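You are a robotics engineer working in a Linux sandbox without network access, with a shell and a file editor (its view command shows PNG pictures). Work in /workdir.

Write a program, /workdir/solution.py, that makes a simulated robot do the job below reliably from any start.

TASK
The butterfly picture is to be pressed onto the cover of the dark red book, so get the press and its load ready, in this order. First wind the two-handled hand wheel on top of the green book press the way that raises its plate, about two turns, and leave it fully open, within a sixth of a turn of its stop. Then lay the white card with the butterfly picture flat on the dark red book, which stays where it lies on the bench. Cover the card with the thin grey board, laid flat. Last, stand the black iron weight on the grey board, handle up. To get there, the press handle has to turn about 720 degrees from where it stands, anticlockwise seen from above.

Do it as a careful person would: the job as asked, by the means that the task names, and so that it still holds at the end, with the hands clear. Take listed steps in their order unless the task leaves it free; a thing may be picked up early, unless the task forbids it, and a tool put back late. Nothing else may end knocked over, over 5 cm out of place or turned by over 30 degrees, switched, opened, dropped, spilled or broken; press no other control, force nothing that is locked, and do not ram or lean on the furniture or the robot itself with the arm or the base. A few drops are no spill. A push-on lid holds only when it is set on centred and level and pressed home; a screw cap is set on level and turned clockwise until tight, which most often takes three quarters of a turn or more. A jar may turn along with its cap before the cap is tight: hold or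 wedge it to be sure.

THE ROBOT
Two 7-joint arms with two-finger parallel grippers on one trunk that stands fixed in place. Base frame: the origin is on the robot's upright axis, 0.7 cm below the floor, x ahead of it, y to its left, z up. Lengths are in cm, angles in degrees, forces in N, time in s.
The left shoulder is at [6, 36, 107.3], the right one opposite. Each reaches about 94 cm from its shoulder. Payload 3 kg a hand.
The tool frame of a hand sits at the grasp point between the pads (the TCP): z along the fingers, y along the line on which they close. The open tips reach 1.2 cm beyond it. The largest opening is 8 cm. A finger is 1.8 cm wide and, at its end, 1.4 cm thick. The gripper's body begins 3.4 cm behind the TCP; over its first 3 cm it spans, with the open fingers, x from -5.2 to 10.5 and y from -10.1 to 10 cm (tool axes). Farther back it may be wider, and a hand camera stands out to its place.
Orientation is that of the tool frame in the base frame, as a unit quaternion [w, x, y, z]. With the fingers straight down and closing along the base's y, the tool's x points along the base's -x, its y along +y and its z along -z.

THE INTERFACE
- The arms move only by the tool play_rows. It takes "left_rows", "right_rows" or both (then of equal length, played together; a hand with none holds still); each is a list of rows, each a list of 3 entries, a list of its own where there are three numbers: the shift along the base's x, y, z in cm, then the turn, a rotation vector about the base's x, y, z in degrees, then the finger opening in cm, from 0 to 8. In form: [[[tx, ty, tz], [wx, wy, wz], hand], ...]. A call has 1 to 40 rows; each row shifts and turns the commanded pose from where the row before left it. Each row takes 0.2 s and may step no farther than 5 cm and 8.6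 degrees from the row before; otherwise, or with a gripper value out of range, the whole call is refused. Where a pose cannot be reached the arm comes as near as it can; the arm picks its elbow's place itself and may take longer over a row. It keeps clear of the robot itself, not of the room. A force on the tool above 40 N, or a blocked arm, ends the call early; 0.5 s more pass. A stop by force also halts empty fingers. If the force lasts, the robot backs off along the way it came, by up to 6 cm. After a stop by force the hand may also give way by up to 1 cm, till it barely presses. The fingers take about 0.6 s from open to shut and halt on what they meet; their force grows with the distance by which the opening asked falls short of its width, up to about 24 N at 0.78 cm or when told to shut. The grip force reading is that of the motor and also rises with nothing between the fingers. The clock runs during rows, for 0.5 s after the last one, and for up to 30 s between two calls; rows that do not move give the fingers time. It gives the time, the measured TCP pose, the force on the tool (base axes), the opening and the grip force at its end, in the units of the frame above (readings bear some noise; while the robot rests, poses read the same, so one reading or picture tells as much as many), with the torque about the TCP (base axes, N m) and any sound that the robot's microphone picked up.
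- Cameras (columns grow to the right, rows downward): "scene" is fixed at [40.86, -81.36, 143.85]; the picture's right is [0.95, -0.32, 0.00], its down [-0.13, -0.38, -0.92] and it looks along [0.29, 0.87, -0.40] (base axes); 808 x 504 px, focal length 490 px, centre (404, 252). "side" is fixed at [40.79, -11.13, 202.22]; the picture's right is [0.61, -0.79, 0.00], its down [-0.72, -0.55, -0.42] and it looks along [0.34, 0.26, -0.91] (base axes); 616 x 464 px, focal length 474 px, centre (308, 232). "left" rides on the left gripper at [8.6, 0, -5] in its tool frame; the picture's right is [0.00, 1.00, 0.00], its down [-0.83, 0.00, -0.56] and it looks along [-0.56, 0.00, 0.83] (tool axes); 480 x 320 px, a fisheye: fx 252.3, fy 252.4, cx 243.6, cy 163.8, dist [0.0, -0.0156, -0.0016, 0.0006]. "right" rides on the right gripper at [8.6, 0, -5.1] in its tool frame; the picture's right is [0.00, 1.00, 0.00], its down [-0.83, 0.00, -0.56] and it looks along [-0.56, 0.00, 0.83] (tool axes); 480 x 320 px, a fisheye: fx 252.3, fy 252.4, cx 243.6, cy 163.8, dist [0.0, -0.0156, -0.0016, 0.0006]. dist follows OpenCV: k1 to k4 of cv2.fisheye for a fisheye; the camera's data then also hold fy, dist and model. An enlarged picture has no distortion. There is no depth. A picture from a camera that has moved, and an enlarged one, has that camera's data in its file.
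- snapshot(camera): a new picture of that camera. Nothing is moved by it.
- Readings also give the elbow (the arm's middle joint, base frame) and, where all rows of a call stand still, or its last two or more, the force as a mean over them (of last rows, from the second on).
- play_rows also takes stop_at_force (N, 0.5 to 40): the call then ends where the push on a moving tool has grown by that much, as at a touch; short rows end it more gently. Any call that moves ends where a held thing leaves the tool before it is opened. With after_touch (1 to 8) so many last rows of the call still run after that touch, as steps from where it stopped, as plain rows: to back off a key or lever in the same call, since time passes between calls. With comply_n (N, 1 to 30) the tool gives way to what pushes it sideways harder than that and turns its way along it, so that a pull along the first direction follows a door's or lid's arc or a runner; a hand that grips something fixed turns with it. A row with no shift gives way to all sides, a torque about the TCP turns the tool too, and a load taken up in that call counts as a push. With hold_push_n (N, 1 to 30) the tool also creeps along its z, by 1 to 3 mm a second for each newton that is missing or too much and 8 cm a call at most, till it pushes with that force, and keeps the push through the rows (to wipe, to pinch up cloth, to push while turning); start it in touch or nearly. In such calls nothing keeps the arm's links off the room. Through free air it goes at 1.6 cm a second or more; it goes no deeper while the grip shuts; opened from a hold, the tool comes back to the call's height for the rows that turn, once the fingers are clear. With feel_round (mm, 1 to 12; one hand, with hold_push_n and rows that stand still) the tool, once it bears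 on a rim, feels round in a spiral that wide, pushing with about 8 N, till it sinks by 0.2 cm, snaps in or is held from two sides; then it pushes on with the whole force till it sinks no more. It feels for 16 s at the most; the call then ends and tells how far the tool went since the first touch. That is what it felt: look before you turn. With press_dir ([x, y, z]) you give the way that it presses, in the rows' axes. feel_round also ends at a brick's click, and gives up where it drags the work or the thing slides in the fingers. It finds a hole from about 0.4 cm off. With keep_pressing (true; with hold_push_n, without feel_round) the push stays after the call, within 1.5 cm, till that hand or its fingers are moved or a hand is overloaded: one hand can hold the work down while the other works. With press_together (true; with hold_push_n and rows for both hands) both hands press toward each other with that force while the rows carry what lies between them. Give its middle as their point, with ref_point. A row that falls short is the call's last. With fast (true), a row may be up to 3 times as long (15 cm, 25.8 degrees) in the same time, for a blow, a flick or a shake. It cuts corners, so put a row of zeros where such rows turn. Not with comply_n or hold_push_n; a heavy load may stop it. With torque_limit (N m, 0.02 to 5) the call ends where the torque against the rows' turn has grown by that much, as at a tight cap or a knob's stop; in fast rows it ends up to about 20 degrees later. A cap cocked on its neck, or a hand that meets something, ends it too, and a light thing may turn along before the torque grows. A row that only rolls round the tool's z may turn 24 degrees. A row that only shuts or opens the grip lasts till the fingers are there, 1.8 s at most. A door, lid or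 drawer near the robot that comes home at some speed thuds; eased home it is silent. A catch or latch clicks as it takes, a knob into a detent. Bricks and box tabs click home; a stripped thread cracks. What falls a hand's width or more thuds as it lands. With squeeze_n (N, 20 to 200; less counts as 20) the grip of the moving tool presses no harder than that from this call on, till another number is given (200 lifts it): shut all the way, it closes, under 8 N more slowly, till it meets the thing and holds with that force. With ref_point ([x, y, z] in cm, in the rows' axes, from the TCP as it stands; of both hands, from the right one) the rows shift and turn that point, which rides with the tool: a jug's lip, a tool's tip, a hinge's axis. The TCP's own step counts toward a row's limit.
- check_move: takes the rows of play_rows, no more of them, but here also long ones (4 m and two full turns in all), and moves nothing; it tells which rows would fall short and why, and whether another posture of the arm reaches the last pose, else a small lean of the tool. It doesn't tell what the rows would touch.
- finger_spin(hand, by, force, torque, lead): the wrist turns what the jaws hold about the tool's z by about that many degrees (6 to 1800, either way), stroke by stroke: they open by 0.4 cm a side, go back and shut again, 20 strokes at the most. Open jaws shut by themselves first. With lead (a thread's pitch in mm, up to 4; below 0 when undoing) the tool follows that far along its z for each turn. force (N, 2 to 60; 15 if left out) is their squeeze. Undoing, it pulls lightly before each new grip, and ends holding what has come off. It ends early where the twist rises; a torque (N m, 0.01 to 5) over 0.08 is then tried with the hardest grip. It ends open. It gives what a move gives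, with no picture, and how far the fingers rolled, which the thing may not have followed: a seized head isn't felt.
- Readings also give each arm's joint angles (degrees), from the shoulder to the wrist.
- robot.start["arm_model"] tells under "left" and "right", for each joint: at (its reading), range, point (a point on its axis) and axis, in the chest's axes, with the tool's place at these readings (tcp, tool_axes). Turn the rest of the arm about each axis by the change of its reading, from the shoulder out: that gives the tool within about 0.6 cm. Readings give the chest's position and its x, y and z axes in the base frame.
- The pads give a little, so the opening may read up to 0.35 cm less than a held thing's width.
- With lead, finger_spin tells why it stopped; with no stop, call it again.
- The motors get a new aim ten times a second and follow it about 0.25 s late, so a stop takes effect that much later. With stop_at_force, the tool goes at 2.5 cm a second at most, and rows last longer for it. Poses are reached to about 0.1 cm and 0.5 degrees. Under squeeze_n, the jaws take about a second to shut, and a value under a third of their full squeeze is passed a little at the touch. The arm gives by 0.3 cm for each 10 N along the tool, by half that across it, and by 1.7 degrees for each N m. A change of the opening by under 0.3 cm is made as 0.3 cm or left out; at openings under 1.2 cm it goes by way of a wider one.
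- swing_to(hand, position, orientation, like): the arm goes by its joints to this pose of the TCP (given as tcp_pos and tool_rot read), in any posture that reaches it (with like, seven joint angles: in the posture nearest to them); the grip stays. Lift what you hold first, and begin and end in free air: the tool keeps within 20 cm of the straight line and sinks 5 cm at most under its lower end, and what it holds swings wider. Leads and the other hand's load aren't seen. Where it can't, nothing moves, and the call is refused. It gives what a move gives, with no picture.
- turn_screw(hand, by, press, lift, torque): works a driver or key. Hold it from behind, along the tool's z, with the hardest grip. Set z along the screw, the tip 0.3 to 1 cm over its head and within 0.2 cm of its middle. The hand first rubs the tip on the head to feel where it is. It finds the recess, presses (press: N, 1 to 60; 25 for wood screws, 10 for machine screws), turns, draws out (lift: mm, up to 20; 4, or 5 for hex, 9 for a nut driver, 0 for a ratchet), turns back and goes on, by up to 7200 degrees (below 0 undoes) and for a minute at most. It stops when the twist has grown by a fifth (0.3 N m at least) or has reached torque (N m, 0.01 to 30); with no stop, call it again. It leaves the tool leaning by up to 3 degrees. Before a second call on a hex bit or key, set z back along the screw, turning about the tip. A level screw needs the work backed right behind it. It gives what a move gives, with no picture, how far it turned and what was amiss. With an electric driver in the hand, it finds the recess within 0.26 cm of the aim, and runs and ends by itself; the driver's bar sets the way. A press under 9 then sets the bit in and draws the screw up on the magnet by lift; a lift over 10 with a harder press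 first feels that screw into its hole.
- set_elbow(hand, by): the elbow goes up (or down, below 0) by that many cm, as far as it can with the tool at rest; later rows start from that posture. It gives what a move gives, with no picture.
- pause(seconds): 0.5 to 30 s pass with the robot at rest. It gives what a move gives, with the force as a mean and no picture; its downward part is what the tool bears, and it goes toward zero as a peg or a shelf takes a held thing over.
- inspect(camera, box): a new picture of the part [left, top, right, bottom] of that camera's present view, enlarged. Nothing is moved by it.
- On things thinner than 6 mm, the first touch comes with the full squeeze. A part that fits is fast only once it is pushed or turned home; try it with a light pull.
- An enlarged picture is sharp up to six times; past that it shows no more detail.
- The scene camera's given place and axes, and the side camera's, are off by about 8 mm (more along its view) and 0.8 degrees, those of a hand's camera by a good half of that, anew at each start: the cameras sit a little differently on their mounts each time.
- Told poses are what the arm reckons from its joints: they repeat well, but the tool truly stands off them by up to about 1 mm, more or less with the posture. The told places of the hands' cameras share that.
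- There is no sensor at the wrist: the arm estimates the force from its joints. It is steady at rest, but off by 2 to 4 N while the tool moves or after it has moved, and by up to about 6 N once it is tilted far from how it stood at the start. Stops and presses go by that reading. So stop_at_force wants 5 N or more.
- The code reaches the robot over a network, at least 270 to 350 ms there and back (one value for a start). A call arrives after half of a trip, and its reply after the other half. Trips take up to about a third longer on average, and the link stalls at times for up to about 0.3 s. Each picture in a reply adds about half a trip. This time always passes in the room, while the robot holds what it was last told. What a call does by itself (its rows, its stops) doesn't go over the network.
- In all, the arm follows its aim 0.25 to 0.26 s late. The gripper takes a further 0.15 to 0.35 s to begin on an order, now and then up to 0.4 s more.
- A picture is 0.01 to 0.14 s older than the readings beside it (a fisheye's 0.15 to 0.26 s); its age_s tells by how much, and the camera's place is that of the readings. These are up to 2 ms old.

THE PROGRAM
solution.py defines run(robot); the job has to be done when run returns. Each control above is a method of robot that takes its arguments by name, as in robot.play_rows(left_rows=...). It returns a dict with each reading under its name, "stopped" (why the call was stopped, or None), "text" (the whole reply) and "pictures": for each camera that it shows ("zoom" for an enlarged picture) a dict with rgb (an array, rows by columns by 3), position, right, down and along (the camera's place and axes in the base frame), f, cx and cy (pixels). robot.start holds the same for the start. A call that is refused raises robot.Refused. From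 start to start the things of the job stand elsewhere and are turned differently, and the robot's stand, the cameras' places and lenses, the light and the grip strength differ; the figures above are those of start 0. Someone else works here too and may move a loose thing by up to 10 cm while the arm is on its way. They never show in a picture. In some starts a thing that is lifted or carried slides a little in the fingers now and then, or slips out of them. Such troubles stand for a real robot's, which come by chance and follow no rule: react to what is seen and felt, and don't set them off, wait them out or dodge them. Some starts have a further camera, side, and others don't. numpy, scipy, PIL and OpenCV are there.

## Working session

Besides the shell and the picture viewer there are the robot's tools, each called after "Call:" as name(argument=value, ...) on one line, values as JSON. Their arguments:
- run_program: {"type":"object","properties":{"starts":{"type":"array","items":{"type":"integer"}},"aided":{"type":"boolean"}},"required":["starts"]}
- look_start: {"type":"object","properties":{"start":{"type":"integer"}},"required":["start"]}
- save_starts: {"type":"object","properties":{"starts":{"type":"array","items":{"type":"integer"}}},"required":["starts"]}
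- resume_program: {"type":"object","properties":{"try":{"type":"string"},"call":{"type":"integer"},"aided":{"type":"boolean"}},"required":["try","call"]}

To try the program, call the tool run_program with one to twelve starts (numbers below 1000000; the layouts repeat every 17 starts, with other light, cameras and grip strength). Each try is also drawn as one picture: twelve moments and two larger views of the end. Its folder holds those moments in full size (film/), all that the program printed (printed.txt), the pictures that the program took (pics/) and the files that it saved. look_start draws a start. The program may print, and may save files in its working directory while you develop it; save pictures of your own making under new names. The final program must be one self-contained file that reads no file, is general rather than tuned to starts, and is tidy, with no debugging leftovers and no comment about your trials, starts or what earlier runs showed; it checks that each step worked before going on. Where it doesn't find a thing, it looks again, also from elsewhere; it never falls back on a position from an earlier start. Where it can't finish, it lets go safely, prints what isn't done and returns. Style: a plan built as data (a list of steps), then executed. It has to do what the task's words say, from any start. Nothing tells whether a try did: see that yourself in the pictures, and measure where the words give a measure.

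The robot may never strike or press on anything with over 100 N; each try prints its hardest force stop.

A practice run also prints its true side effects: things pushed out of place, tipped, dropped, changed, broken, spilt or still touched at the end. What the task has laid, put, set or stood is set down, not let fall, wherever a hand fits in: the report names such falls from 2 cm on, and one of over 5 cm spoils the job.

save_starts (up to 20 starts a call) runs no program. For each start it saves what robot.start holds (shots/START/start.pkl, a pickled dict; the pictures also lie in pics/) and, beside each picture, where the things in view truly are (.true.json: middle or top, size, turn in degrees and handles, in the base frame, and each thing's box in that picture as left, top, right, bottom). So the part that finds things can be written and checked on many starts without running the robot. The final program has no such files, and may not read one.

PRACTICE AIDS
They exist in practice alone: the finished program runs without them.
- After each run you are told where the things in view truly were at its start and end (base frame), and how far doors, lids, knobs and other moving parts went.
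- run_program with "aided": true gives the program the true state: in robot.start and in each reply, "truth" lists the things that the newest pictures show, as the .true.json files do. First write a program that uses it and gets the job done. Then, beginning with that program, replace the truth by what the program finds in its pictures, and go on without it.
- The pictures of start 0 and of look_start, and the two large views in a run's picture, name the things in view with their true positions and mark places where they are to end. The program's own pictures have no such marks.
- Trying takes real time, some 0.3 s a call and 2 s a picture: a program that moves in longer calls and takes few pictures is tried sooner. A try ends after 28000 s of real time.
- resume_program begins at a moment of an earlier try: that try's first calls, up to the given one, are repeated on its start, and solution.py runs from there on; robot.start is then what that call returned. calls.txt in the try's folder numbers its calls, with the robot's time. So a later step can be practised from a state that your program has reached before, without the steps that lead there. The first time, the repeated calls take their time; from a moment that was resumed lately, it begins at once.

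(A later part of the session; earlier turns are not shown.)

View /workdir/pics/m.png

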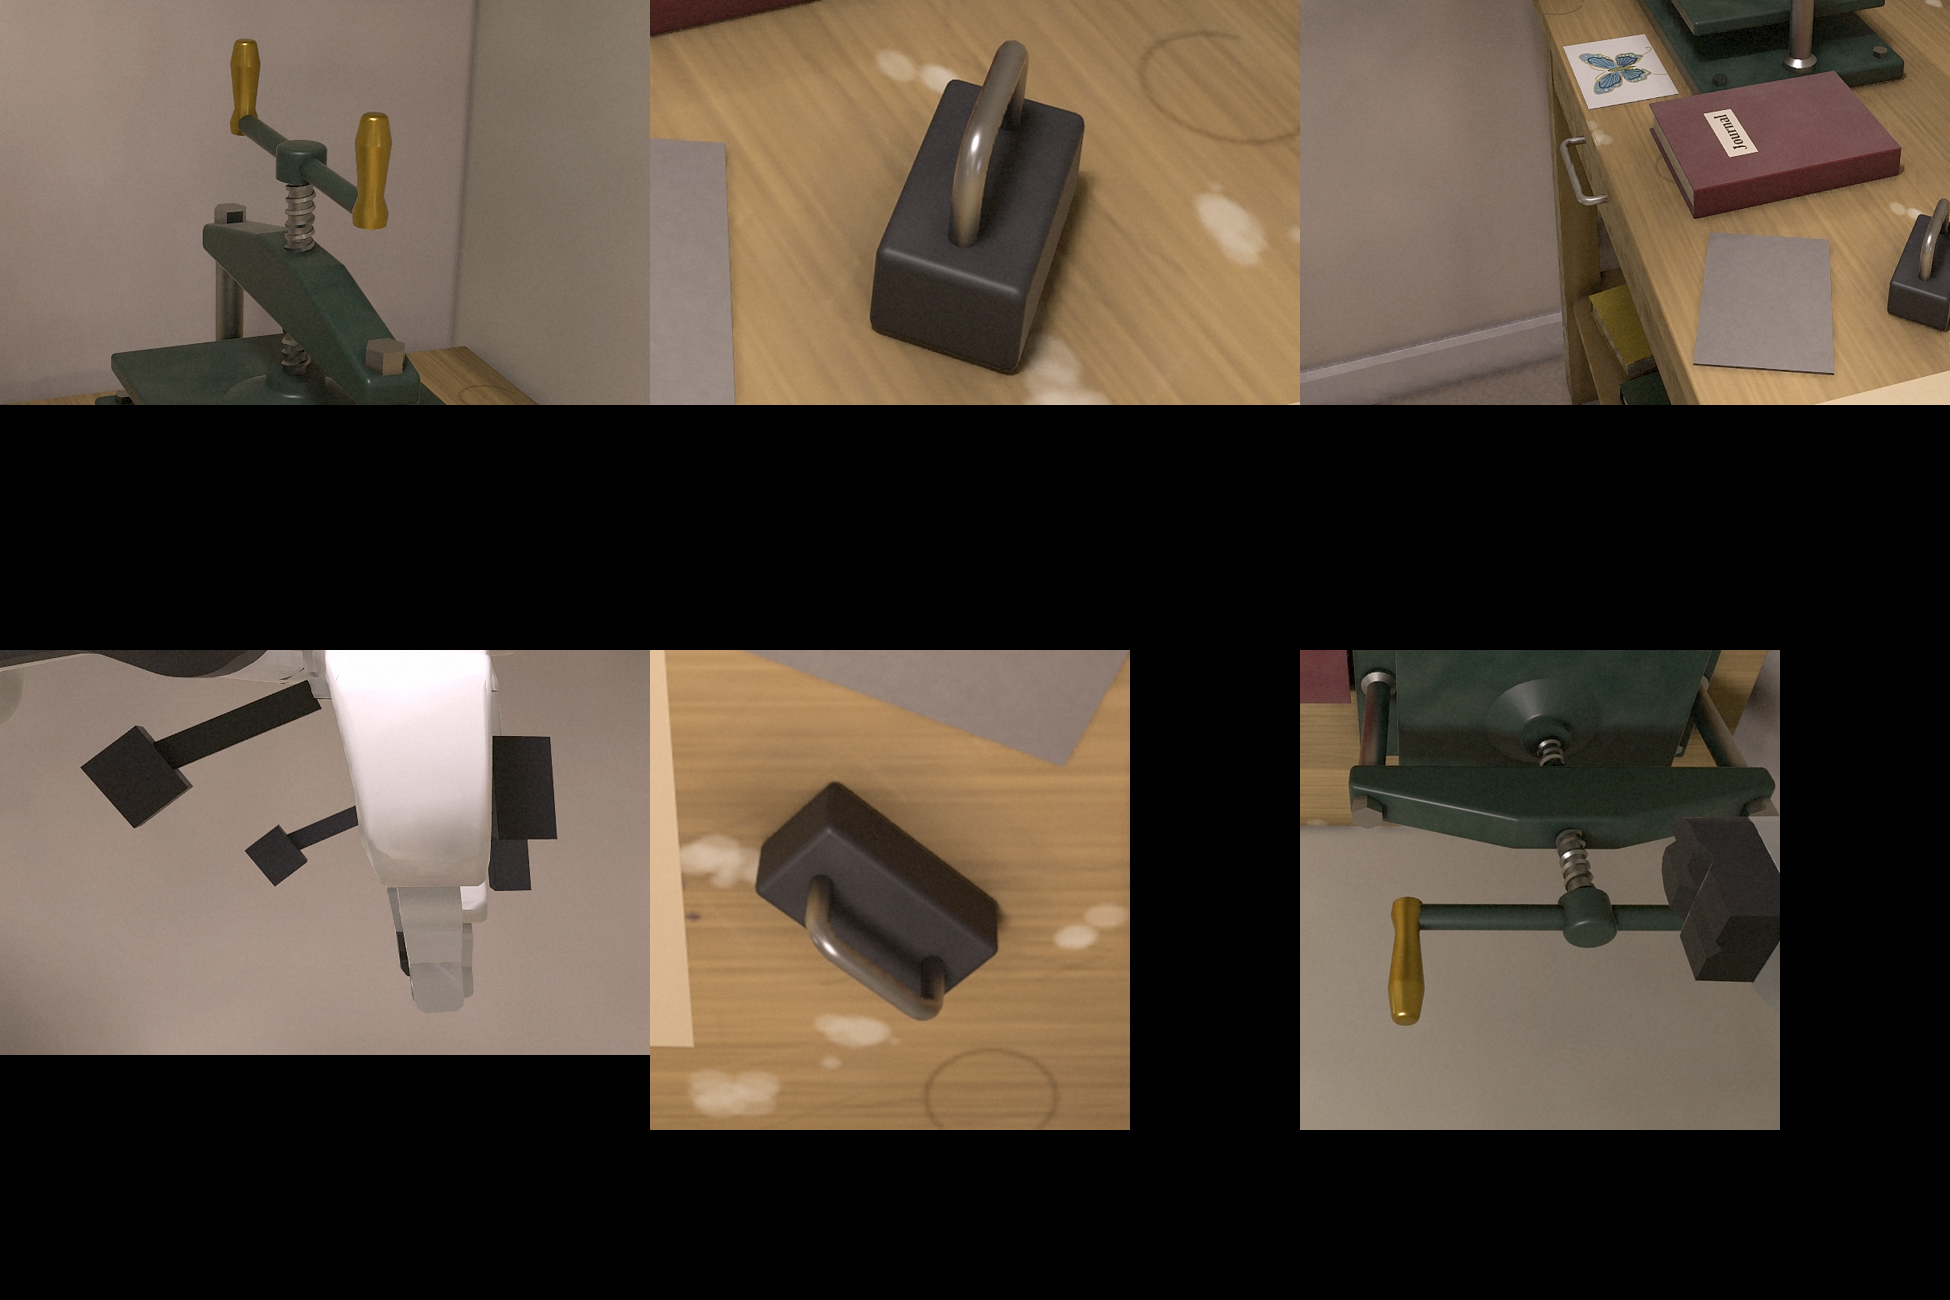

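```bash
mkdir -p /workdir/dev; cd /workdir; cat > dev/util.py <<'E'
import json, pickle, glob, numpy as np, cv2
from PIL import Image
def truth(i):
    th={}
    for f in glob.glob(f'/workdir/shots/{i}/pics/*.true.json'):
        for t in json.load(open(f))['things']: th[t['name']]=t
    return {k:th.get(n) for k,n in dict(wheel='press handle',card='mounted butterfly drawing',book='red book',board='cover board',weight='iron weight').items()}
def start(i): return pickle.load(open(f'/workdir/shots/{i}/start.pkl','rb'))
def loadpic(path):
    d=json.load(open(path.replace('.png','.json')))
    d={k:(np.array(v) if isinstance(v,list) else v) for k,v in d.items()}
    d['rgb']=np.array(Image.open(path).convert('RGB')); return d
def project(p,X):
    d=np.asarray(X,float)-p['position']
    x,y,z=d@p['right'],d@p['down'],d@p['along']
    if p.get('model')=='fisheye':
        r=np.hypot(x,y); th=np.arctan2(r,z); k=p['dist']
        td=th*(1+k[0]*th**2+k[1]*th**4+k[2]*th**6+k[3]*th**8)/np.maximum(r,1e-9)
        return np.stack([p['cx']+p['f']*x*td,p['cy']+p['fy']*y*td],-1)
    z=np.maximum(z,1e-3)
    return np.stack([p['cx']+p['f']*x/z,p['cy']+p.get('fy',p['f'])*y/z],-1)
def pressframe(T):
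    w=T['wheel']; c=np.array(w['pivot']); h=np.array(w['handles']); v=h[0]-h[1]; v[2]=0; v/=np.linalg.norm(v)
    u=np.array([v[1],-v[0],0]); o=np.array([c[0],c[1],T['book']['foot_top_z'][0]])
    return o,u,v
def ortho(p,o,a,b,ra,rb,res):
    A,B=np.meshgrid(np.arange(ra[0],ra[1],res),np.arange(rb[0],rb[1],res))
    X=o+A[...,None]*a+B[...,None]*b
    uv=project(p,X).astype(np.float32)
    return cv2.remap(p['rgb'],uv[...,0],uv[...,1],cv2.INTER_LINEAR)
def gam(im,g=0.7): return (255*(im/255.)**g).astype(np.uint8)
def grid(im,ra,rb,res,step=10):
    im=im.copy()
    for a in range(int(np.ceil(ra[0]/step))*step,int(ra[1]),step):
        x=int(round((a-ra[0])/res)); cv2.line(im,(x,0),(x,im.shape[0]),(0,255,255),1); cv2.putText(im,str(a),(x+2,10),0,0.35,(255,255,0))
    for b in range(int(np.ceil(rb[0]/step))*step,int(rb[1]),step):
        y=int(round((b-rb[0])/res)); cv2.line(im,(0,y),(im.shape[1],y),(0,255,255),1); cv2.putText(im,str(b),(2,y-2),0,0.35,(255,255,0))
    return im
def tile(ims,n,path):
    h=max(i.shape[0] for i in ims); w=max(i.shape[1] for i in ims)
    out=np.zeros((h*((len(ims)+n-1)//n),w*n,3),np.uint8)
    for k,i in enumerate(ims): out[k//n*h:k//n*h+i.shape[0],k%n*w:k%n*w+i.shape[1]]=i
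    Image.fromarray(out).save(path)
E
cat > dev/a.py <<'E'
from util import *
ims=[]
for i in range(17):
    T=truth(i); s=start(i); o,u,v=pressframe(T)
    f=lambda p:np.round([(np.array(p)-o)@u,(np.array(p)-o)@v],1)
    ang=np.degrees(np.arctan2(u[1],u[0]))
    print(i,'ang %.1f'%ang,'L',f([6,36,0]),'R',f([6,-36,0]),*[f"{k} {f(T[k]['centre'])} {(T[k]['yaw']-ang+90)%180-90:.0f}" for k in ('card','book','board','weight')], 'hz %.1f'%(T['wheel']['pivot'][2]-o[2]))
    if i in (1,3,5,8,11,13,15,16):
        ra,rb=(-35,85),(-35,40)
        ims.append(grid(gam(ortho(s['pictures']['side'],o,-v,-u,ra,rb,0.2)),ra,rb,0.2))
tile(ims,3,'/workdir/pics/m.png')
E
cd dev; python3 a.py
```

```text
0 ang -0.2 L [-77.    9.7] R [-76.8 -62.3] card [-19.   -7.4] -90 book [ -7.9 -28.3] -90 board [-16.1 -47.9] -24 weight [ -2.1 -50.8] 46 hz 29.5
1 ang -6.0 L [-77.6  12.3] R [-70.1 -59.3] card [-18.3 -11.5] -87 book [ -8.  -29.2] 90 board [-15.7 -52.3] 89 weight [ 12.7 -36.2] -89 hz 29.5
2 ang -5.7 L [-85.   12.2] R [-77.8 -59.5] card [-19.   -8.8] 90 book [-11.  -31.2] 2 board [-13.9 -47.8] -89 weight [  4.6 -42.7] -4 hz 29.5
3 ang -6.4 L [-83.1  13.6] R [-75.1 -58. ] card [-18.9  -8. ] -90 book [ -7.9 -29.1] -90 board [-15.1 -50.6] -88 weight [ -0.  -43.1] -28 hz 29.5
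4 ang -4.5 L [-81.7   9. ] R [-76.1 -62.8] card [-19.   -8.5] -90 book [ -7.9 -29.5] -90 board [ -9.3 -48.5] 8 weight [  5.3 -50.6] -64 hz 29.5
5 ang -5.1 L [-78.   12.8] R [-71.6 -58.9] card [-20.    0.6] -79 book [ -8.  -29.7] -90 board [-20.6 -48.1] -2 weight [ -5.8 -52.8] 52 hz 29.5
6 ang 5.3 L [-70.6  10.1] R [-77.2 -61.6] card [-19.   -9.5] 90 book [-12.6 -30.5] 90 board [ -9.3 -48.5] -7 weight [  3.8 -51.1] -44 hz 29.5
7 ang 45.2 L [-57.2  -2.6] R [-108.3  -53.4] card [-19.   -8.6] 90 book [ -8.1 -29.6] 90 board [ -2.7 -50.2] 80 weight [ 10.2 -32.8] -61 hz 29.5
8 ang 51.9 L [-53.7  -1.9] R [-110.4  -46.3] card [-20.7 -11. ] -90 book [ -2.8 -29.6] -81 board [-17.8 -50. ] 77 weight [  5.8 -44. ] -6 hz 29.5
9 ang 0.6 L [-73.6  10.9] R [-74.4 -61.1] card [-19.   -8.1] -90 book [-11.8 -33.3] -89 board [-14.  -47.1] -90 weight [ 13.8 -35.6] 44 hz 29.5
10 ang -3.8 L [-78.   12.1] R [-73.2 -59.7] card [-19.   -8.5] 90 book [  0.9 -33.2] -85 board [-17.6 -51.1] 87 weight [  0.4 -53. ] 84 hz 29.5
11 ang 4.7 L [-75.2  13.7] R [-81.1 -58.1] card [-19.  -10.5] -81 book [ -8.  -29.8] -90 board [-10.3 -49.2] -15 weight [  7.6 -49.2] -24 hz 29.5
12 ang -5.5 L [-82.8  12.8] R [-75.9 -58.9] card [-19.8 -12. ] 86 book [ -7.9 -30.4] -89 board [-12.  -48.8] -4 weight [  7.3 -48.5] 41 hz 29.5
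13 ang -4.7 L [-76.1   9.1] R [-70.2 -62.6] card [-19.1  -8.5] 90 book [-16.  -30.3] 88 board [-12.6 -47.1] -68 weight [  8.9 -40.9] -43 hz 29.5
14 ang 42.6 L [-58.6   3.1] R [-107.3  -49.9] card [-18.9  -8.3] -90 book [ -7.9 -29.3] -90 board [ -9.9 -47.5] 68 weight [  8.  -54.1] 3 hz 29.5
15 ang -4.5 L [-79.5  10.4] R [-73.9 -61.3] card [-19.   -8.9] 89 book [ -8.  -29.9] 89 board [-13.9 -44.7] -90 weight [  6.3 -46.9] -76 hz 29.5
16 ang 0.4 L [-79.5   8.3] R [-80.1 -63.7] card [-20.1  -6.2] -83 book [ -7.1 -32.2] -84 board [-15.9 -50. ] 90 weight [  4.8 -49.5] 74 hz 29.5
```

View /workdir/pics/m.png

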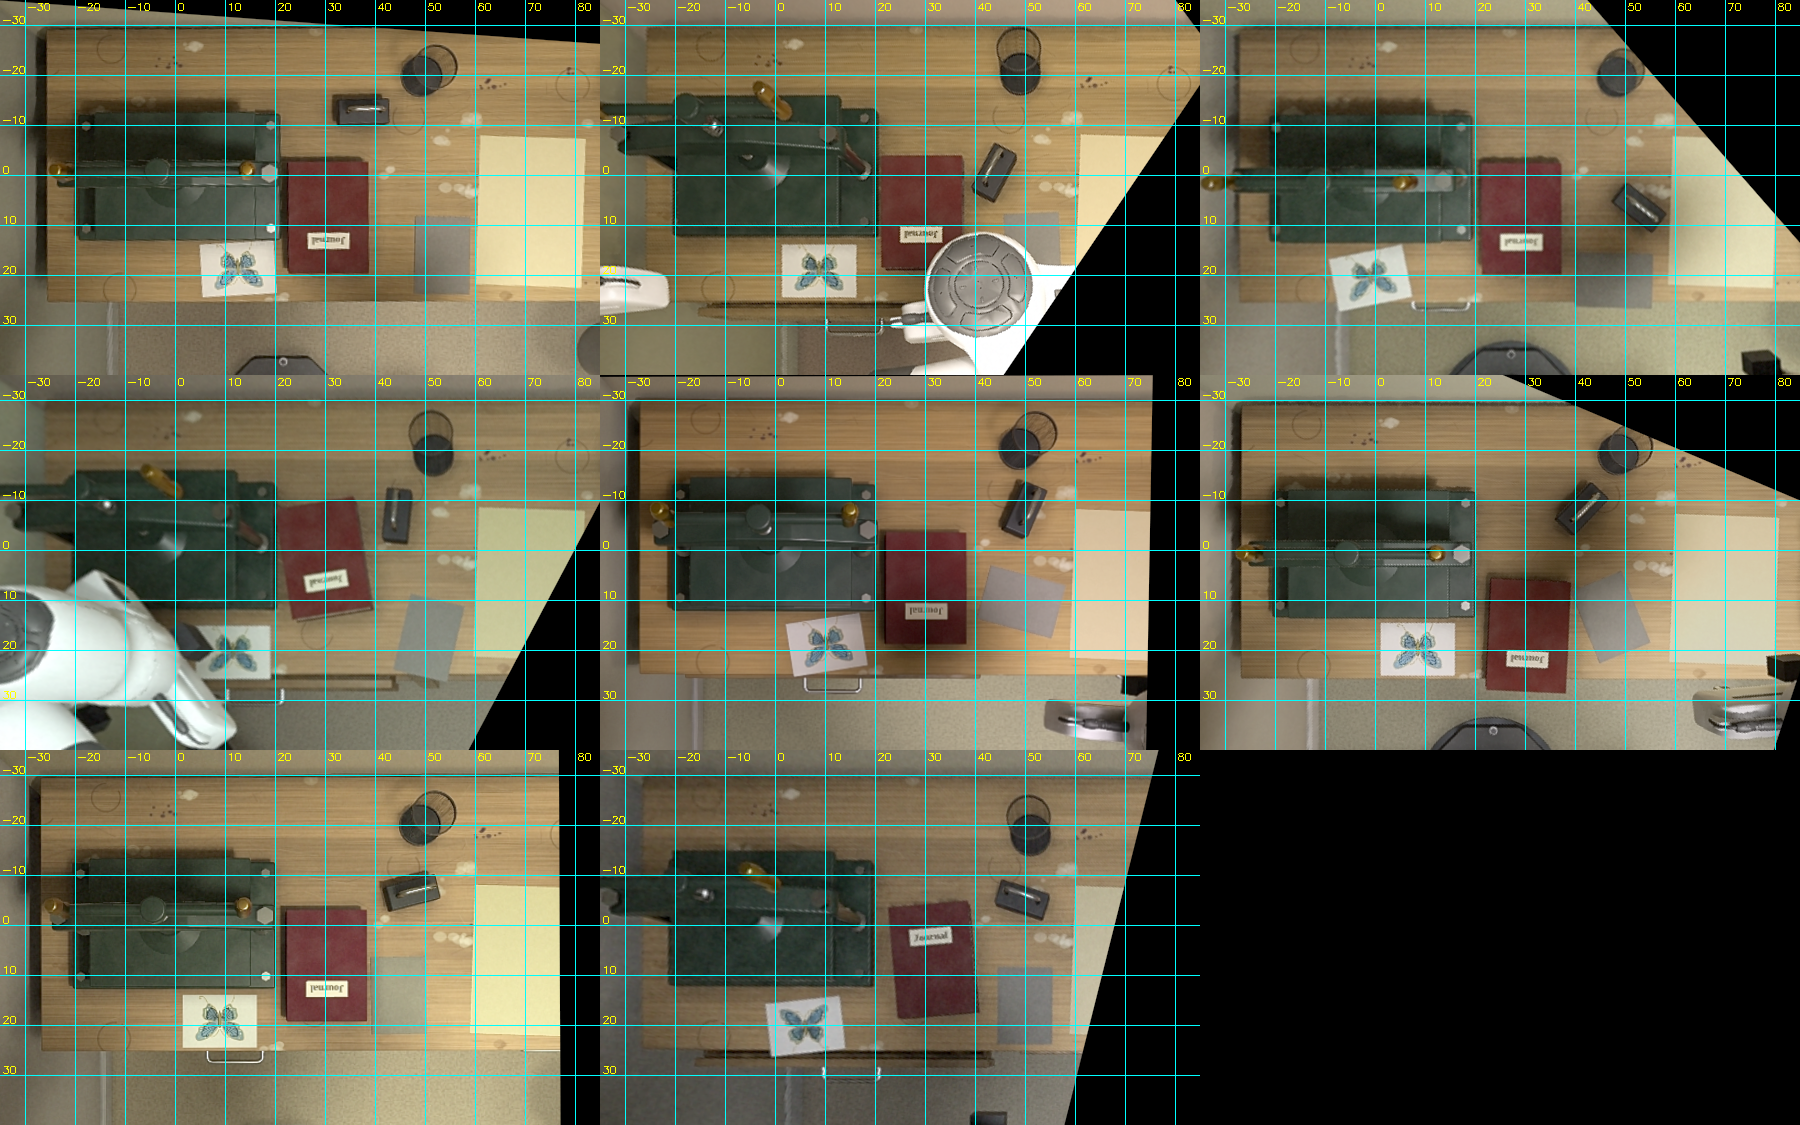

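```bash
cd /workdir; cat > dev/kin.py <<'E'
import numpy as np
from scipy.spatial.transform import Rotation as Rot
UP=np.array([0,0,1.])
def unit(v):
    v=np.asarray(v,float); return v/np.linalg.norm(v,axis=-1,keepdims=True)
def heading(a): return np.array([np.cos(a),np.sin(a),0.])
def rotvec(v): return Rot.from_rotvec(v).as_matrix()
def quat2R(q): return Rot.from_quat([q[1],q[2],q[3],q[0]]).as_matrix()
def R2quat(R):
    x,y,z,w=Rot.from_matrix(R).as_quat(); return [float(w),float(x),float(y),float(z)]
def tool(z,y):
    z=unit(z); y=unit(y-z*(y@z)); return np.stack([np.cross(y,z),y,z],1)
def aim(yaw,pitch): return heading(yaw)*np.cos(pitch)-UP*np.sin(pitch)
class Chain:
    def __init__(s,m,chest,axes):
        A=np.array(axes,float).T; c=np.array(chest,float)
        s.at=np.radians(m['at']); s.lo,s.hi=np.radians(m['range']).T
        s.point=np.array(m['point'])@A.T+c; s.axis=unit(np.array(m['axis'])@A.T)
        s.tcp=A@np.array(m['tcp'])+c; s.R=Rot.from_matrix(A@np.array(m['tool_axes']).T).as_matrix()
        s.K=np.array([np.cross(np.eye(3),a) for a in s.axis]); s.K2=s.K@s.K
    def fk(s,q):
        q=np.atleast_2d(q); n=len(q); d=q-s.at
        R=np.broadcast_to(np.eye(3),(n,3,3)); t=np.zeros((n,3)); P=np.empty((n,7,3)); A=np.empty((n,7,3))
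        for j in range(7):
            P[:,j]=R@s.point[j]+t; A[:,j]=R@s.axis[j]
            R=R@(np.eye(3)+np.sin(d[:,j,None,None])*s.K[j]+(1-np.cos(d[:,j,None,None]))*s.K2[j])
            t=P[:,j]-R@s.point[j]
        return R@s.tcp+t,R@s.R,P,A
    def jac(s,p,P,A):
        return np.concatenate([np.cross(A,p[:,None]-P)/30,A],2).transpose(0,2,1)
    def ik(s,p,R,q,iters=40,margin=0.03):
        q=np.array(np.atleast_2d(q),float)
        for _ in range(iters):
            pc,Rc,P,A=s.fk(q)
            e=np.concatenate([(p-pc)/30,Rot.from_matrix(R@Rc.transpose(0,2,1)).as_rotvec()],1)
            if np.abs(e).max()<2e-4: break
            J=s.jac(pc,P,A); lam=(1e-4+0.05*np.sum(e*e,1))[:,None,None]*np.eye(6)
            for k in range(2):
                dq=(J.transpose(0,2,1)@np.linalg.solve(J@J.transpose(0,2,1)+lam,e[...,None]))[...,0]
                blocked=((q<=s.lo+margin)&(dq<0))|((q>=s.hi-margin)&(dq>0))
                if not blocked.any(): break
                J=J*~blocked[:,None,:]
            dq/=np.maximum(1,np.abs(dq).max(1,keepdims=True)/0.4)
            q=np.clip(q+dq,s.lo+margin,s.hi-margin)
        pc,Rc,_,_=s.fk(q)
        err=np.linalg.norm(p-pc,axis=1)+30*Rot.from_matrix(R@Rc.transpose(0,2,1)).magnitude()
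        return q,err
class Hand:
    def __init__(s,robot,name,model):
        s.robot,s.name=robot,name; r=robot.start
        s.ch=Chain(model[name],r['chest position'],r['chest axes'])
        s.read(r); s.cp,s.cR,s.cw=s.p.copy(),s.R.copy(),s.w; s.log=[]
    def read(s,r):
        n=s.name; s.r=r; s.p=np.array(r[n+'_tcp_pos']); s.R=quat2R(r[n+'_tool_rot']); s.w=r[n+'_width']
        s.q=np.radians(r[n+'_joint angles']); s.F=np.array(r[n+'_wrist_force'])
    def say(s,tag):
        print(tag,'t',s.r['t'],'p',s.p,'dp',np.round(s.p-s.cp,2),'dR %.1f'%np.degrees(Rot.from_matrix(s.R@s.cR.T).magnitude()),'w',s.w,s.r[s.name+'_gripper_force'],'F',s.F,'q',np.degrees(s.q).round(0),s.r['stopped'] or '',[l for l in s.r['text'].split('\n') if not l.startswith(('left','right','chest','t:'))] or '')
    def path(s,pts,step=4.,ang=7.,tag='',**kw):
        rows=[]; p,R,w=s.cp,s.cR,s.cw
        for P,Q,W in pts:
            P=p if P is None else np.array(P,float); Q=R if Q is None else Q; W=w if W is None else W
            rv=np.degrees(Rot.from_matrix(Q@R.T).as_rotvec())
            n=int(max(1,np.ceil(np.linalg.norm(P-p)/step-1e-6),np.ceil(np.linalg.norm(rv)/ang-1e-6)))
            rows+=[[((P-p)/n).tolist(),(rv/n).tolist(),float(w+(W-w)*(k+1)/n)] for k in range(n)]
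            p,R,w=P,Q,W
        s.cp,s.cR,s.cw=p,R,w
        for k in range(0,len(rows),40):
            r=s.robot.play_rows(**{s.name+'_rows':rows[k:k+40]},**kw); s.read(r); s.log.append((s.p,s.R,s.q))
            if r['stopped']: break
        if tag is not None: s.say(tag)
        if r['stopped'] or 'hold_push_n' in kw or 'comply_n' in kw: s.cp,s.cR=s.p.copy(),s.R.copy()
        return r
    def go(s,p=None,R=None,w=None,**kw): return s.path([(p,R,w)],**kw)
    def swing(s,p,R,like=None,tag='swing'):
        kw={} if like is None else dict(like=np.degrees(like).tolist())
        r=s.robot.swing_to(hand=s.name,position=list(map(float,p)),orientation=R2quat(R),**kw)
        s.read(r); s.cp,s.cR=np.array(p,float),R; s.say(tag); return r
def things(r):
    names={'press handle':'wheel','mounted butterfly drawing':'card','red book':'book','cover board':'board','iron weight':'weight'}
    return {names[t['name']]:t for t in r['truth'] if t['name'] in names}
def pressframe(T):
    w=T['wheel']; c=np.array(w['pivot']); h=np.array(w['handles']); v=h[0]-h[1]; v[2]=0; v/=np.linalg.norm(v)
    return np.array([c[0],c[1],T['book']['foot_top_z'][0]]),np.array([v[1],-v[0],0]),v
def zoom(robot,cam,pic,X,size):
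    from util import project
    c=project(pic,X); h=size/2*pic['f']/np.linalg.norm(X-pic['position'])
    H,W=pic['rgb'].shape[:2]
    return robot.inspect(camera=cam,box=[int(np.clip(v,0,m)) for v,m in zip([c[0]-h,c[1]-h,c[0]+h,c[1]+h],[W,H,W,H])])
E
cat > solution.py <<'E'
import sys, pickle; sys.path.insert(0,'/workdir/dev')
from kin import *
rad=np.radians
def run(robot):
    S=robot.start; L=Hand(robot,'left',S['arm_model']); T=things(S); o,u,v=pressframe(T); sc=S['pictures']['scene']
    c=np.array(T['wheel']['pivot']); c[2]+=5.0
    a0=np.arctan2(u[1],u[0])
    R=tool(aim(a0,rad(25)),-v)
    print(R.round(2))
    R=tool(aim(a0,rad(25)),v)
    h=lambda a:c+13.5*heading(a0+np.pi/2+a)
    p0,R0=L.cp,L.cR; P=h(0)-8*R[:,2]
    for k in range(1,7):
        L.go(p0+(P-p0)*k/6,rotvec(Rot.from_matrix(R@R0.T).as_rotvec()*k/6)@R0,tag='app')
    L.go(h(0),step=2,tag='in')
    robot.snapshot(camera='left'); zoom(robot,'scene',sc,h(0),25)
    L.go(w=0,tag='grip')
    for k in range(0,180,20):
        r=L.path([(h(rad(a)),None,None) for a in range(k+5,k+21,5)],tag='arc%d'%(k+20))
        w=things(zoom(robot,'scene',sc,L.p,20))['wheel']; print('   ',w['now'],w['pivot'],w['centre'],w['handles'])
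        if r['stopped']: break
    L.go(w=8); L.go(L.p-8*R[:,2])
    pickle.dump(L.log,open('log.pkl','wb'))
E
```

```text
(no output)
```

Call:
run_program(starts=[0], aided=true)

```text
start 0: the program ran to its end; ended at 38 s after 30 calls; force stops 0; side effects: none; picture: runs/003_start0/film.png
truly, at the start (base frame, cm): press handle middle [83.0, 26.0, 110.0], turned to 720.0 degrees (shut 0.0, open 2340.0); mounted butterfly drawing middle [64.0, 18.7, 82.7], turned 90.0 degrees; red book middle [75.0, -2.3, 84.4], turned 90.0 degrees; cover board middle [66.7, -21.8, 82.8], turned 156.0 degrees; iron weight middle [80.7, -24.8, 86.5], turned -134.0 degrees
truly, at the end (base frame, cm): press handle middle [83.0, 26.0, 110.5], turned to 544.9 degrees (shut 0.0, open 2340.0); mounted butterfly drawing middle [64.0, 18.7, 82.7], turned 90.0 degrees; red book middle [75.0, -2.3, 84.4], turned 90.0 degrees; cover board middle [66.7, -21.8, 82.8], turned 156.0 degrees; iron weight middle [80.7, -24.8, 86.5], turned -134.0 degrees; press platen middle [83.0, 26.0, 91.5], slid to 1.51 (shut 0.0, open 6.5)
truly, parts that move: press handle turns from 0 (shut) to 2340 (open) degrees: 720 at the start, 544.8 to 720 on the way, 544.9 at the end; press platen slides from 0 (shut) to 65 (open) mm: 20 at the start, 15.1 to 20 on the way, 15.1 at the end
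 F [-2.9  1.3  1.4] q [ -2.  22.   9.  95.  74.  -7. -75.]  
arc20 t 15.1 p [ 78.48  38.81 117.19] dp [ 0.05  0.11 -0.01] dR 0.5 w 2.52 23.9 F [ 1.1  4.1 -0.4] q [  -3.   16.   11.   96.  111.   -8. -111.]  
    701.8 [83.0, 26.0, 112.2] [83.0, 26.0, 110.1] [[78.9, 38.8, 116.4], [87.2, 13.1, 116.4]]
arc40 t 17.3 p [ 74.25  36.82 117.28] dp [-0.11  0.45  0.08] dR 0.5 w 2.53 24.4 F [-3.1  7.7 -0.8] q [  16.   10.  -11.  101.  137.   -7. -133.]  
    683.2 [83.0, 26.0, 112.3] [83.0, 26.0, 110.1] [[75.0, 36.8, 116.5], [91.1, 15.1, 116.5]]
arc60 t 19.5 p [ 71.14  33.39 117.33] dp [-0.19  0.6   0.13] dR 0.6 w 2.52 24.2 F [-8.7  8.7  0.1] q [  50.    8.  -46.  103.  163.   -7. -156.]  
    663.2 [83.0, 26.0, 112.3] [83.0, 26.0, 110.2] [[71.8, 33.4, 116.5], [94.3, 18.6, 116.5]]
arc80 t 21.8 p [ 69.54  28.56 117.41] dp [-0.17  0.17  0.21] dR 0.4 w 2.5 24.3 F [-6.6  5.8  4.7] q [  81.   12.  -74.  106.  165.   -7. -152.]  
    640.8 [83.0, 26.0, 112.4] [83.0, 26.0, 110.2] [[69.8, 28.5, 116.6], [96.3, 23.4, 116.6]]
arc100 t 24.1 p [ 69.6   23.77 117.37] dp [-0.1   0.06  0.17] dR 0.4 w 2.5 24.0 F [-4.5  4.9  4.9] q [  83.   18.  -73.  103.  165.   -9. -145.]  
    620.4 [83.0, 26.0, 112.4] [83.0, 26.0, 110.3] [[69.7, 23.8, 116.6], [96.4, 28.2, 116.6]]
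arc120 t 26.3 p [ 71.14  19.36 117.35] dp [-0.14  0.07  0.15] dR 0.5 w 2.5 23.9 F [-3.4  4.4  4. ] q [  76.   24.  -64.   95.  165.  -12. -140.]  
    600.6 [83.0, 26.0, 112.5] [83.0, 26.0, 110.3] [[71.3, 19.4, 116.7], [94.8, 32.6, 116.7]]
arc140 t 28.5 p [ 74.12  15.82 117.34] dp [-0.16  0.13  0.14] dR 0.5 w 2.5 23.8 F [-5.5  5.3  3.2] q [  65.   30.  -52.   84.  165.  -17. -138.]  
    581.1 [83.0, 26.0, 112.5] [83.0, 26.0, 110.4] [[74.1, 15.8, 116.7], [92.0, 36.1, 116.7]]
arc160 t 30.8 p [ 78.15  13.42 117.35] dp [-0.19  0.09  0.15] dR 0.3 w 2.5 23.8 F [-7.3  2.4  2. ] q [  50.   37.  -38.   67.  165.  -24. -139.]  
    561.4 [83.0, 26.0, 112.6] [83.0, 26.0, 110.5] [[78.1, 13.4, 116.8], [88.0, 38.5, 116.8]]
arc180 t 33.1 p [ 82.06  12.52 117.37] dp [-0.89  0.02  0.17] dR 0.2 w 2.5 23.8 F [-5.   2.   1.9] q [  35.   48.  -25.   42.  165.  -34. -143.]  
    544.8 [83.0, 26.0, 112.6] [83.0, 26.0, 110.5] [[81.9, 12.5, 116.8], [84.2, 39.4, 116.8]]
 t 36.2 p [ 82.04  12.5  117.38] dp [-0.91 -0.    0.18] dR 0.3 w 8.0 0.0 F [-2.  -0.3  0.1] q [  36.   48.  -24.   42.  164.  -33. -143.]  
 t 37.7 p [ 74.09  12.58 120.61] dp [-0.7   0.05 -0.15] dR 0.3 w 8.0 0.0 F [-1.9  1.4 -0.1] q [  54.   27.  -32.   77.  142.  -26. -121.]
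```

```bash
cd /workdir; head -12 runs/003_start0/printed.txt; cat > dev/mont.py <<'E'
import sys,glob,numpy as np
from PIL import Image
# usage: mont.py size ncol files...
sz=int(sys.argv[1]); n=int(sys.argv[2]); fs=sys.argv[3:]
ims=[]
for f in fs:
    a=Image.open(f).convert('RGB'); s=sz/a.width; ims.append(a.resize((sz,int(a.height*s)),Image.LANCZOS))
h=max(a.height for a in ims)
im=Image.new('RGB',(sz*min(n,len(ims)),h*((len(ims)+n-1)//n)))
for k,a in enumerate(ims): im.paste(a,(k%n*sz,k//n*h))
im.point(lambda v:int(255*(v/255)**0.75)).save('/workdir/pics/m.png')
E
ls runs/003_start0/pics | grep png | tr '\n' ' '; python3 dev/mont.py 480 3 $(ls runs/003_start0/pics/*.png | tail -n +5 | sed -n '1p;2p;3p;5p;7p;11p')
```

```text
[[ 0.42 -0.    0.91]
 [-0.   -1.   -0.  ]
 [ 0.91 -0.   -0.42]]
app t 1.2 p [ 51.49  17.79 130.16] dp [ 0.02 -0.01 -0.02] dR 0.4 w 8.0 0.0 F [-0.4 -1.3  0.4] q [ 17. -17.   6. 106.  -2.  81.  22.]  
app t 2.5 p [ 56.31  22.21 128.22] dp [-0.02  0.07 -0.04] dR 0.2 w 8.0 0.1 F [-2.2 -1.   1.7] q [ 14. -19.   3. 114.  -6.  64.  18.]  
app t 3.8 p [ 61.15  26.45 126.33] dp [-0.05 -0.04 -0.01] dR 0.3 w 8.0 0.0 F [-0.9 -0.1  0.3] q [ 12. -18.  -0. 121.  -8.  45.  15.]  
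app t 5.1 p [ 66.    30.82 124.47] dp [-0.07 -0.01  0.05] dR 0.3 w 8.0 0.1 F [-3.   0.2  1.6] q [  9. -13.  -4. 124. -10.  26.  12.]  
app t 6.5 p [ 70.89  35.16 122.54] dp [-0.04 -0.02  0.04] dR 0.2 w 8.0 0.1 F [-1.3 -0.2  0.6] q [  9.  -5.  -9. 125.  -6.   6.   5.]  
app t 8.5 p [ 75.76  39.52 120.58] dp [-0.04 -0.01 -0.  ] dR 0.3 w 8.0 0.0 F [-2.4  0.1  0.2] q [ -6.   8.  13. 107.  85.  -6. -84.]  
in t 10.2 p [ 83.    39.48 117.18] dp [-0.05 -0.02 -0.02] dR 0.2 w 8.0 0.1 F [-3.8  0.7  0.5] q [ -2.  22.   8.  95.  74.  -6. -75.]  
grip t 13.2 p [ 83.02  39.48 117.17] dp [-0.03 -0.02 -0.03] dR 0.2 w 2.52 24.3 F [-2.9  1.3  1.4] q [ -2.  22.   9.  95.  74.  -7. -75.]  
arc20 t 15.1 p [ 78.48  38.81 117.19] dp [ 0.05  0.11 -0.01] dR 0.5 w 2.52 23.9 F [ 1.1  4.1 -0.4] q [  -3.   16.   11.   96.  111.   -8. -111.]  
000_left.png 000_right.png 000_scene.png 000_side.png 010_left.png 011_zoom.png 014_zoom.png 017_zoom.png 019_zoom.png 022_zoom.png 024_zoom.png 026_zoom.png 029_zoom.png 031_zoom.png 033_zoom.png 
```

View /workdir/pics/m.png

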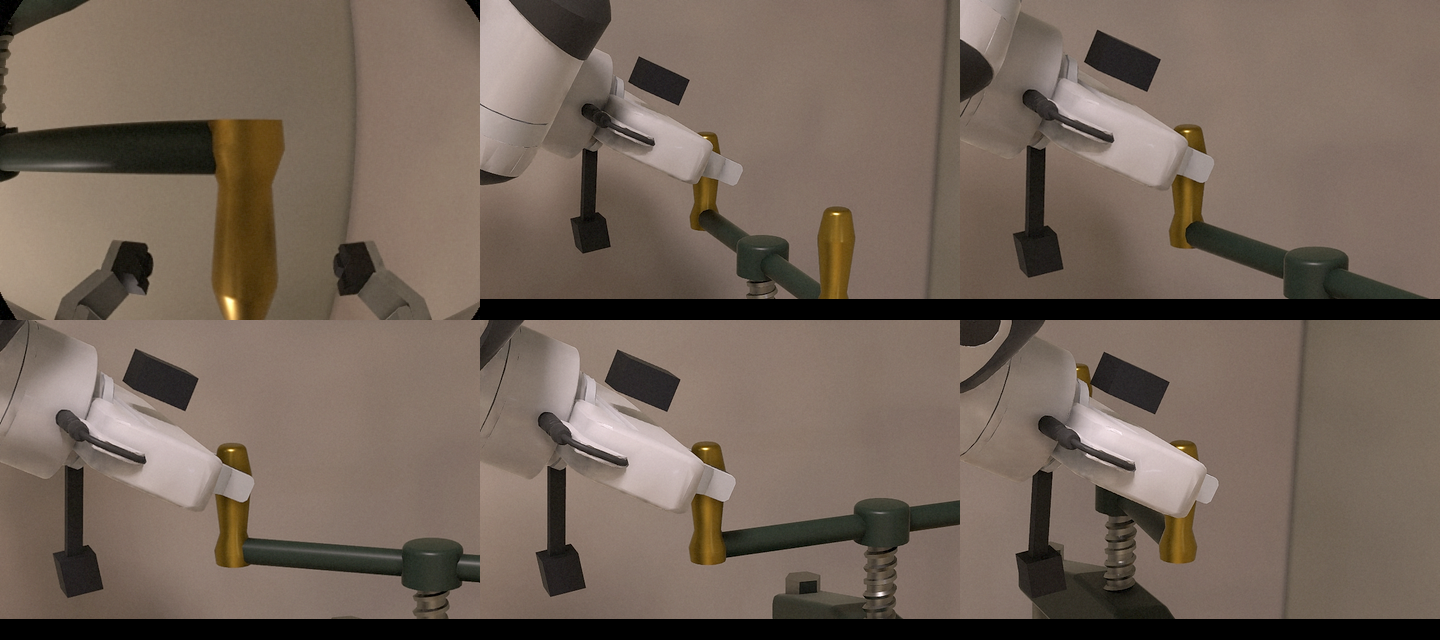

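```bash
cd /workdir/dev; cat > a.py <<'E'
from kin import *
from util import start
import pickle
np.set_printoptions(linewidth=200,suppress=True)
S=start(0); ch=Chain(S['arm_model']['left'],S['chest position'],S['chest axes'])
log=pickle.load(open('../runs/003_start0/log.pkl','rb'))
q=ch.at.copy(); p0,R0=ch.tcp,ch.R
for p,R,qq in log:
    pf,Rf,P,A=ch.fk(qq)
    rv=Rot.from_matrix(R@R0.T).as_rotvec(); qs=q
    for k in range(1,11): qs,e=ch.ik(p0+(p-p0)*k/10,rotvec(rv*k/10)@R0,qs,margin=-0.02)
    print((pf[0]-p).round(2),np.degrees(qq).round(0),np.degrees(qs[0]-qq).round(0),e.round(2),P[0,3].round(0))
    q,p0,R0=qq,p,R
E
python3 a.py
```

```text
[-0.01 -0.   -0.05] [ 17. -17.   6. 106.  -2.  81.  22.] [ 0.  0. -0. -0. -0.  0.  0.] [0.] [  4.  36. 140.]
[-0.01  0.04 -0.01] [ 14. -19.   3. 114.  -6.  64.  18.] [ 0.  0. -0. -0. -0.  0. -0.] [0.] [  4.  36. 140.]
[ 0.    0.03 -0.07] [ 12. -18.  -0. 121.  -8.  45.  15.] [ 0. -0. -0. -0. -0.  0.  0.] [0.] [  4.  36. 140.]
[-0.02  0.07 -0.03] [  9. -13.  -4. 124. -10.  26.  12.] [ 0.  0. -0. -0. -0. -0.  0.] [0.] [  7.  36. 140.]
[ 0.01 -0.01  0.05] [  9.  -5.  -9. 125.  -6.   6.   5.] [ 0.  0. -0.  0.  0. -0. -0.] [0.] [ 12.  36. 139.]
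[-0.01  0.13  0.02] [ -6.   8.  13. 107.  85.  -6. -84.] [ 1.  0. -1. -0.  1.  0. -1.] [0.] [ 19.  36. 137.]
[ 0.02 -0.04 -0.07] [ -2.  22.   8.  95.  74.  -6. -75.] [-0. -0. -0. -0.  0. -0. -0.] [0.] [ 25.  35. 134.]
[-0.02  0.1   0.02] [ -2.  22.   9.  95.  74.  -7. -75.] [ 0.  0. -0.  0. -0.  0.  1.] [0.] [ 25.  36. 134.]
[-0.04  0.02  0.02] [  -3.   16.   11.   96.  111.   -8. -111.] [-0.  0.  0. -0.  1. -0. -1.] [0.] [ 23.  35. 135.]
[ 0.02 -0.01 -0.01] [  16.   10.  -11.  101.  137.   -7. -133.] [ 0. -0.  0.  0. -1.  0.  1.] [0.] [ 19.  34. 137.]
[ 0.02 -0.02  0.  ] [  50.    8.  -46.  103.  163.   -7. -156.] [ 0. -0. -0.  0. -1. -0.  1.] [0.] [ 17.  32. 138.]
[ 0.03  0.04 -0.07] [  81.   12.  -74.  106.  165.   -7. -152.] [ 1. -0. -0.  0. -0.  0.  0.] [0.] [ 15.  28. 138.]
[ 0.04 -0.01  0.01] [  83.   18.  -73.  103.  165.   -9. -145.] [ 0. -0. -0.  0. -0.  0.  0.] [0.] [ 15.  25. 137.]
[ 0.04  0.07 -0.05] [  76.   24.  -64.   95.  165.  -12. -140.] [ 0. -0. -0.  0. -0.  0.  0.] [0.] [ 17.  22. 135.]
[ 0.06 -0.   -0.01] [  65.   30.  -52.   84.  165.  -17. -138.] [ 0. -0. -0.  0. -0.  0.  0.] [0.] [ 20.  21. 132.]
[ 0.01 -0.02  0.01] [  50.   37.  -38.   67.  165.  -24. -139.] [-0. -0.  0.  0.  0.  0. -0.] [0.] [ 25.  21. 129.]
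[ 0.01  0.02 -0.07] [  35.   48.  -25.   42.  165.  -34. -143.] [-0. -0.  0. -0.  0. -0. -0.] [0.] [ 31.  22. 123.]
[-0.02 -0.07  0.02] [  36.   48.  -24.   42.  164.  -33. -143.] [ 0.  0. -0.  0.  0.  0. -0.] [0.] [ 31.  22. 123.]
[-0.04 -0.09 -0.02] [  54.   27.  -32.   77.  142.  -26. -121.] [  5.   3. -11.  -2.  15.   1. -12.] [0.] [ 22.  22. 132.]
```

Call:
save_starts(starts=[17,18,19,20,21,22,24,25,100,1001,20002,300003,999999,54321,777,4242])

```text
shots/17: start.pkl, pics/000_scene.true.json, pics/000_right.true.json, pics/000_left.true.json, pics/000_side.true.json
shots/18: start.pkl, pics/000_scene.true.json, pics/000_right.true.json, pics/000_left.true.json, pics/000_side.true.json
shots/19: start.pkl, pics/000_scene.true.json, pics/000_right.true.json, pics/000_left.true.json, pics/000_side.true.json
shots/20: start.pkl, pics/000_scene.true.json, pics/000_right.true.json, pics/000_left.true.json, pics/000_side.true.json
shots/21: start.pkl, pics/000_scene.true.json, pics/000_right.true.json, pics/000_left.true.json, pics/000_side.true.json
shots/22: start.pkl, pics/000_scene.true.json, pics/000_right.true.json, pics/000_left.true.json, pics/000_side.true.json
shots/24: start.pkl, pics/000_scene.true.json, pics/000_right.true.json, pics/000_left.true.json, pics/000_side.true.json
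shots/25: start.pkl, pics/000_scene.true.json, pics/000_right.true.json, pics/000_left.true.json, pics/000_side.true.json
shots/100: start.pkl, pics/000_scene.true.json, pics/000_right.true.json, pics/000_left.true.json, pics/000_side.true.json
shots/1001: start.pkl, pics/000_scene.true.json, pics/000_right.true.json, pics/000_left.true.json, pics/000_side.true.json
shots/20002: start.pkl, pics/000_scene.true.json, pics/000_right.true.json, pics/000_left.true.json, pics/000_side.true.json
shots/300003: start.pkl, pics/000_scene.true.json, pics/000_right.true.json, pics/000_left.true.json, pics/000_side.true.json
shots/999999: start.pkl, pics/000_scene.true.json, pics/000_right.true.json, pics/000_left.true.json, pics/000_side.true.json
shots/54321: start.pkl, pics/000_scene.true.json, pics/000_right.true.json, pics/000_left.true.json, pics/000_side.true.json
shots/777: start.pkl, pics/000_scene.true.json, pics/000_right.true.json, pics/000_left.true.json, pics/000_side.true.json
shots/4242: start.pkl, pics/000_scene.true.json, pics/000_right.true.json, pics/000_left.true.json, pics/000_side.true.json
```

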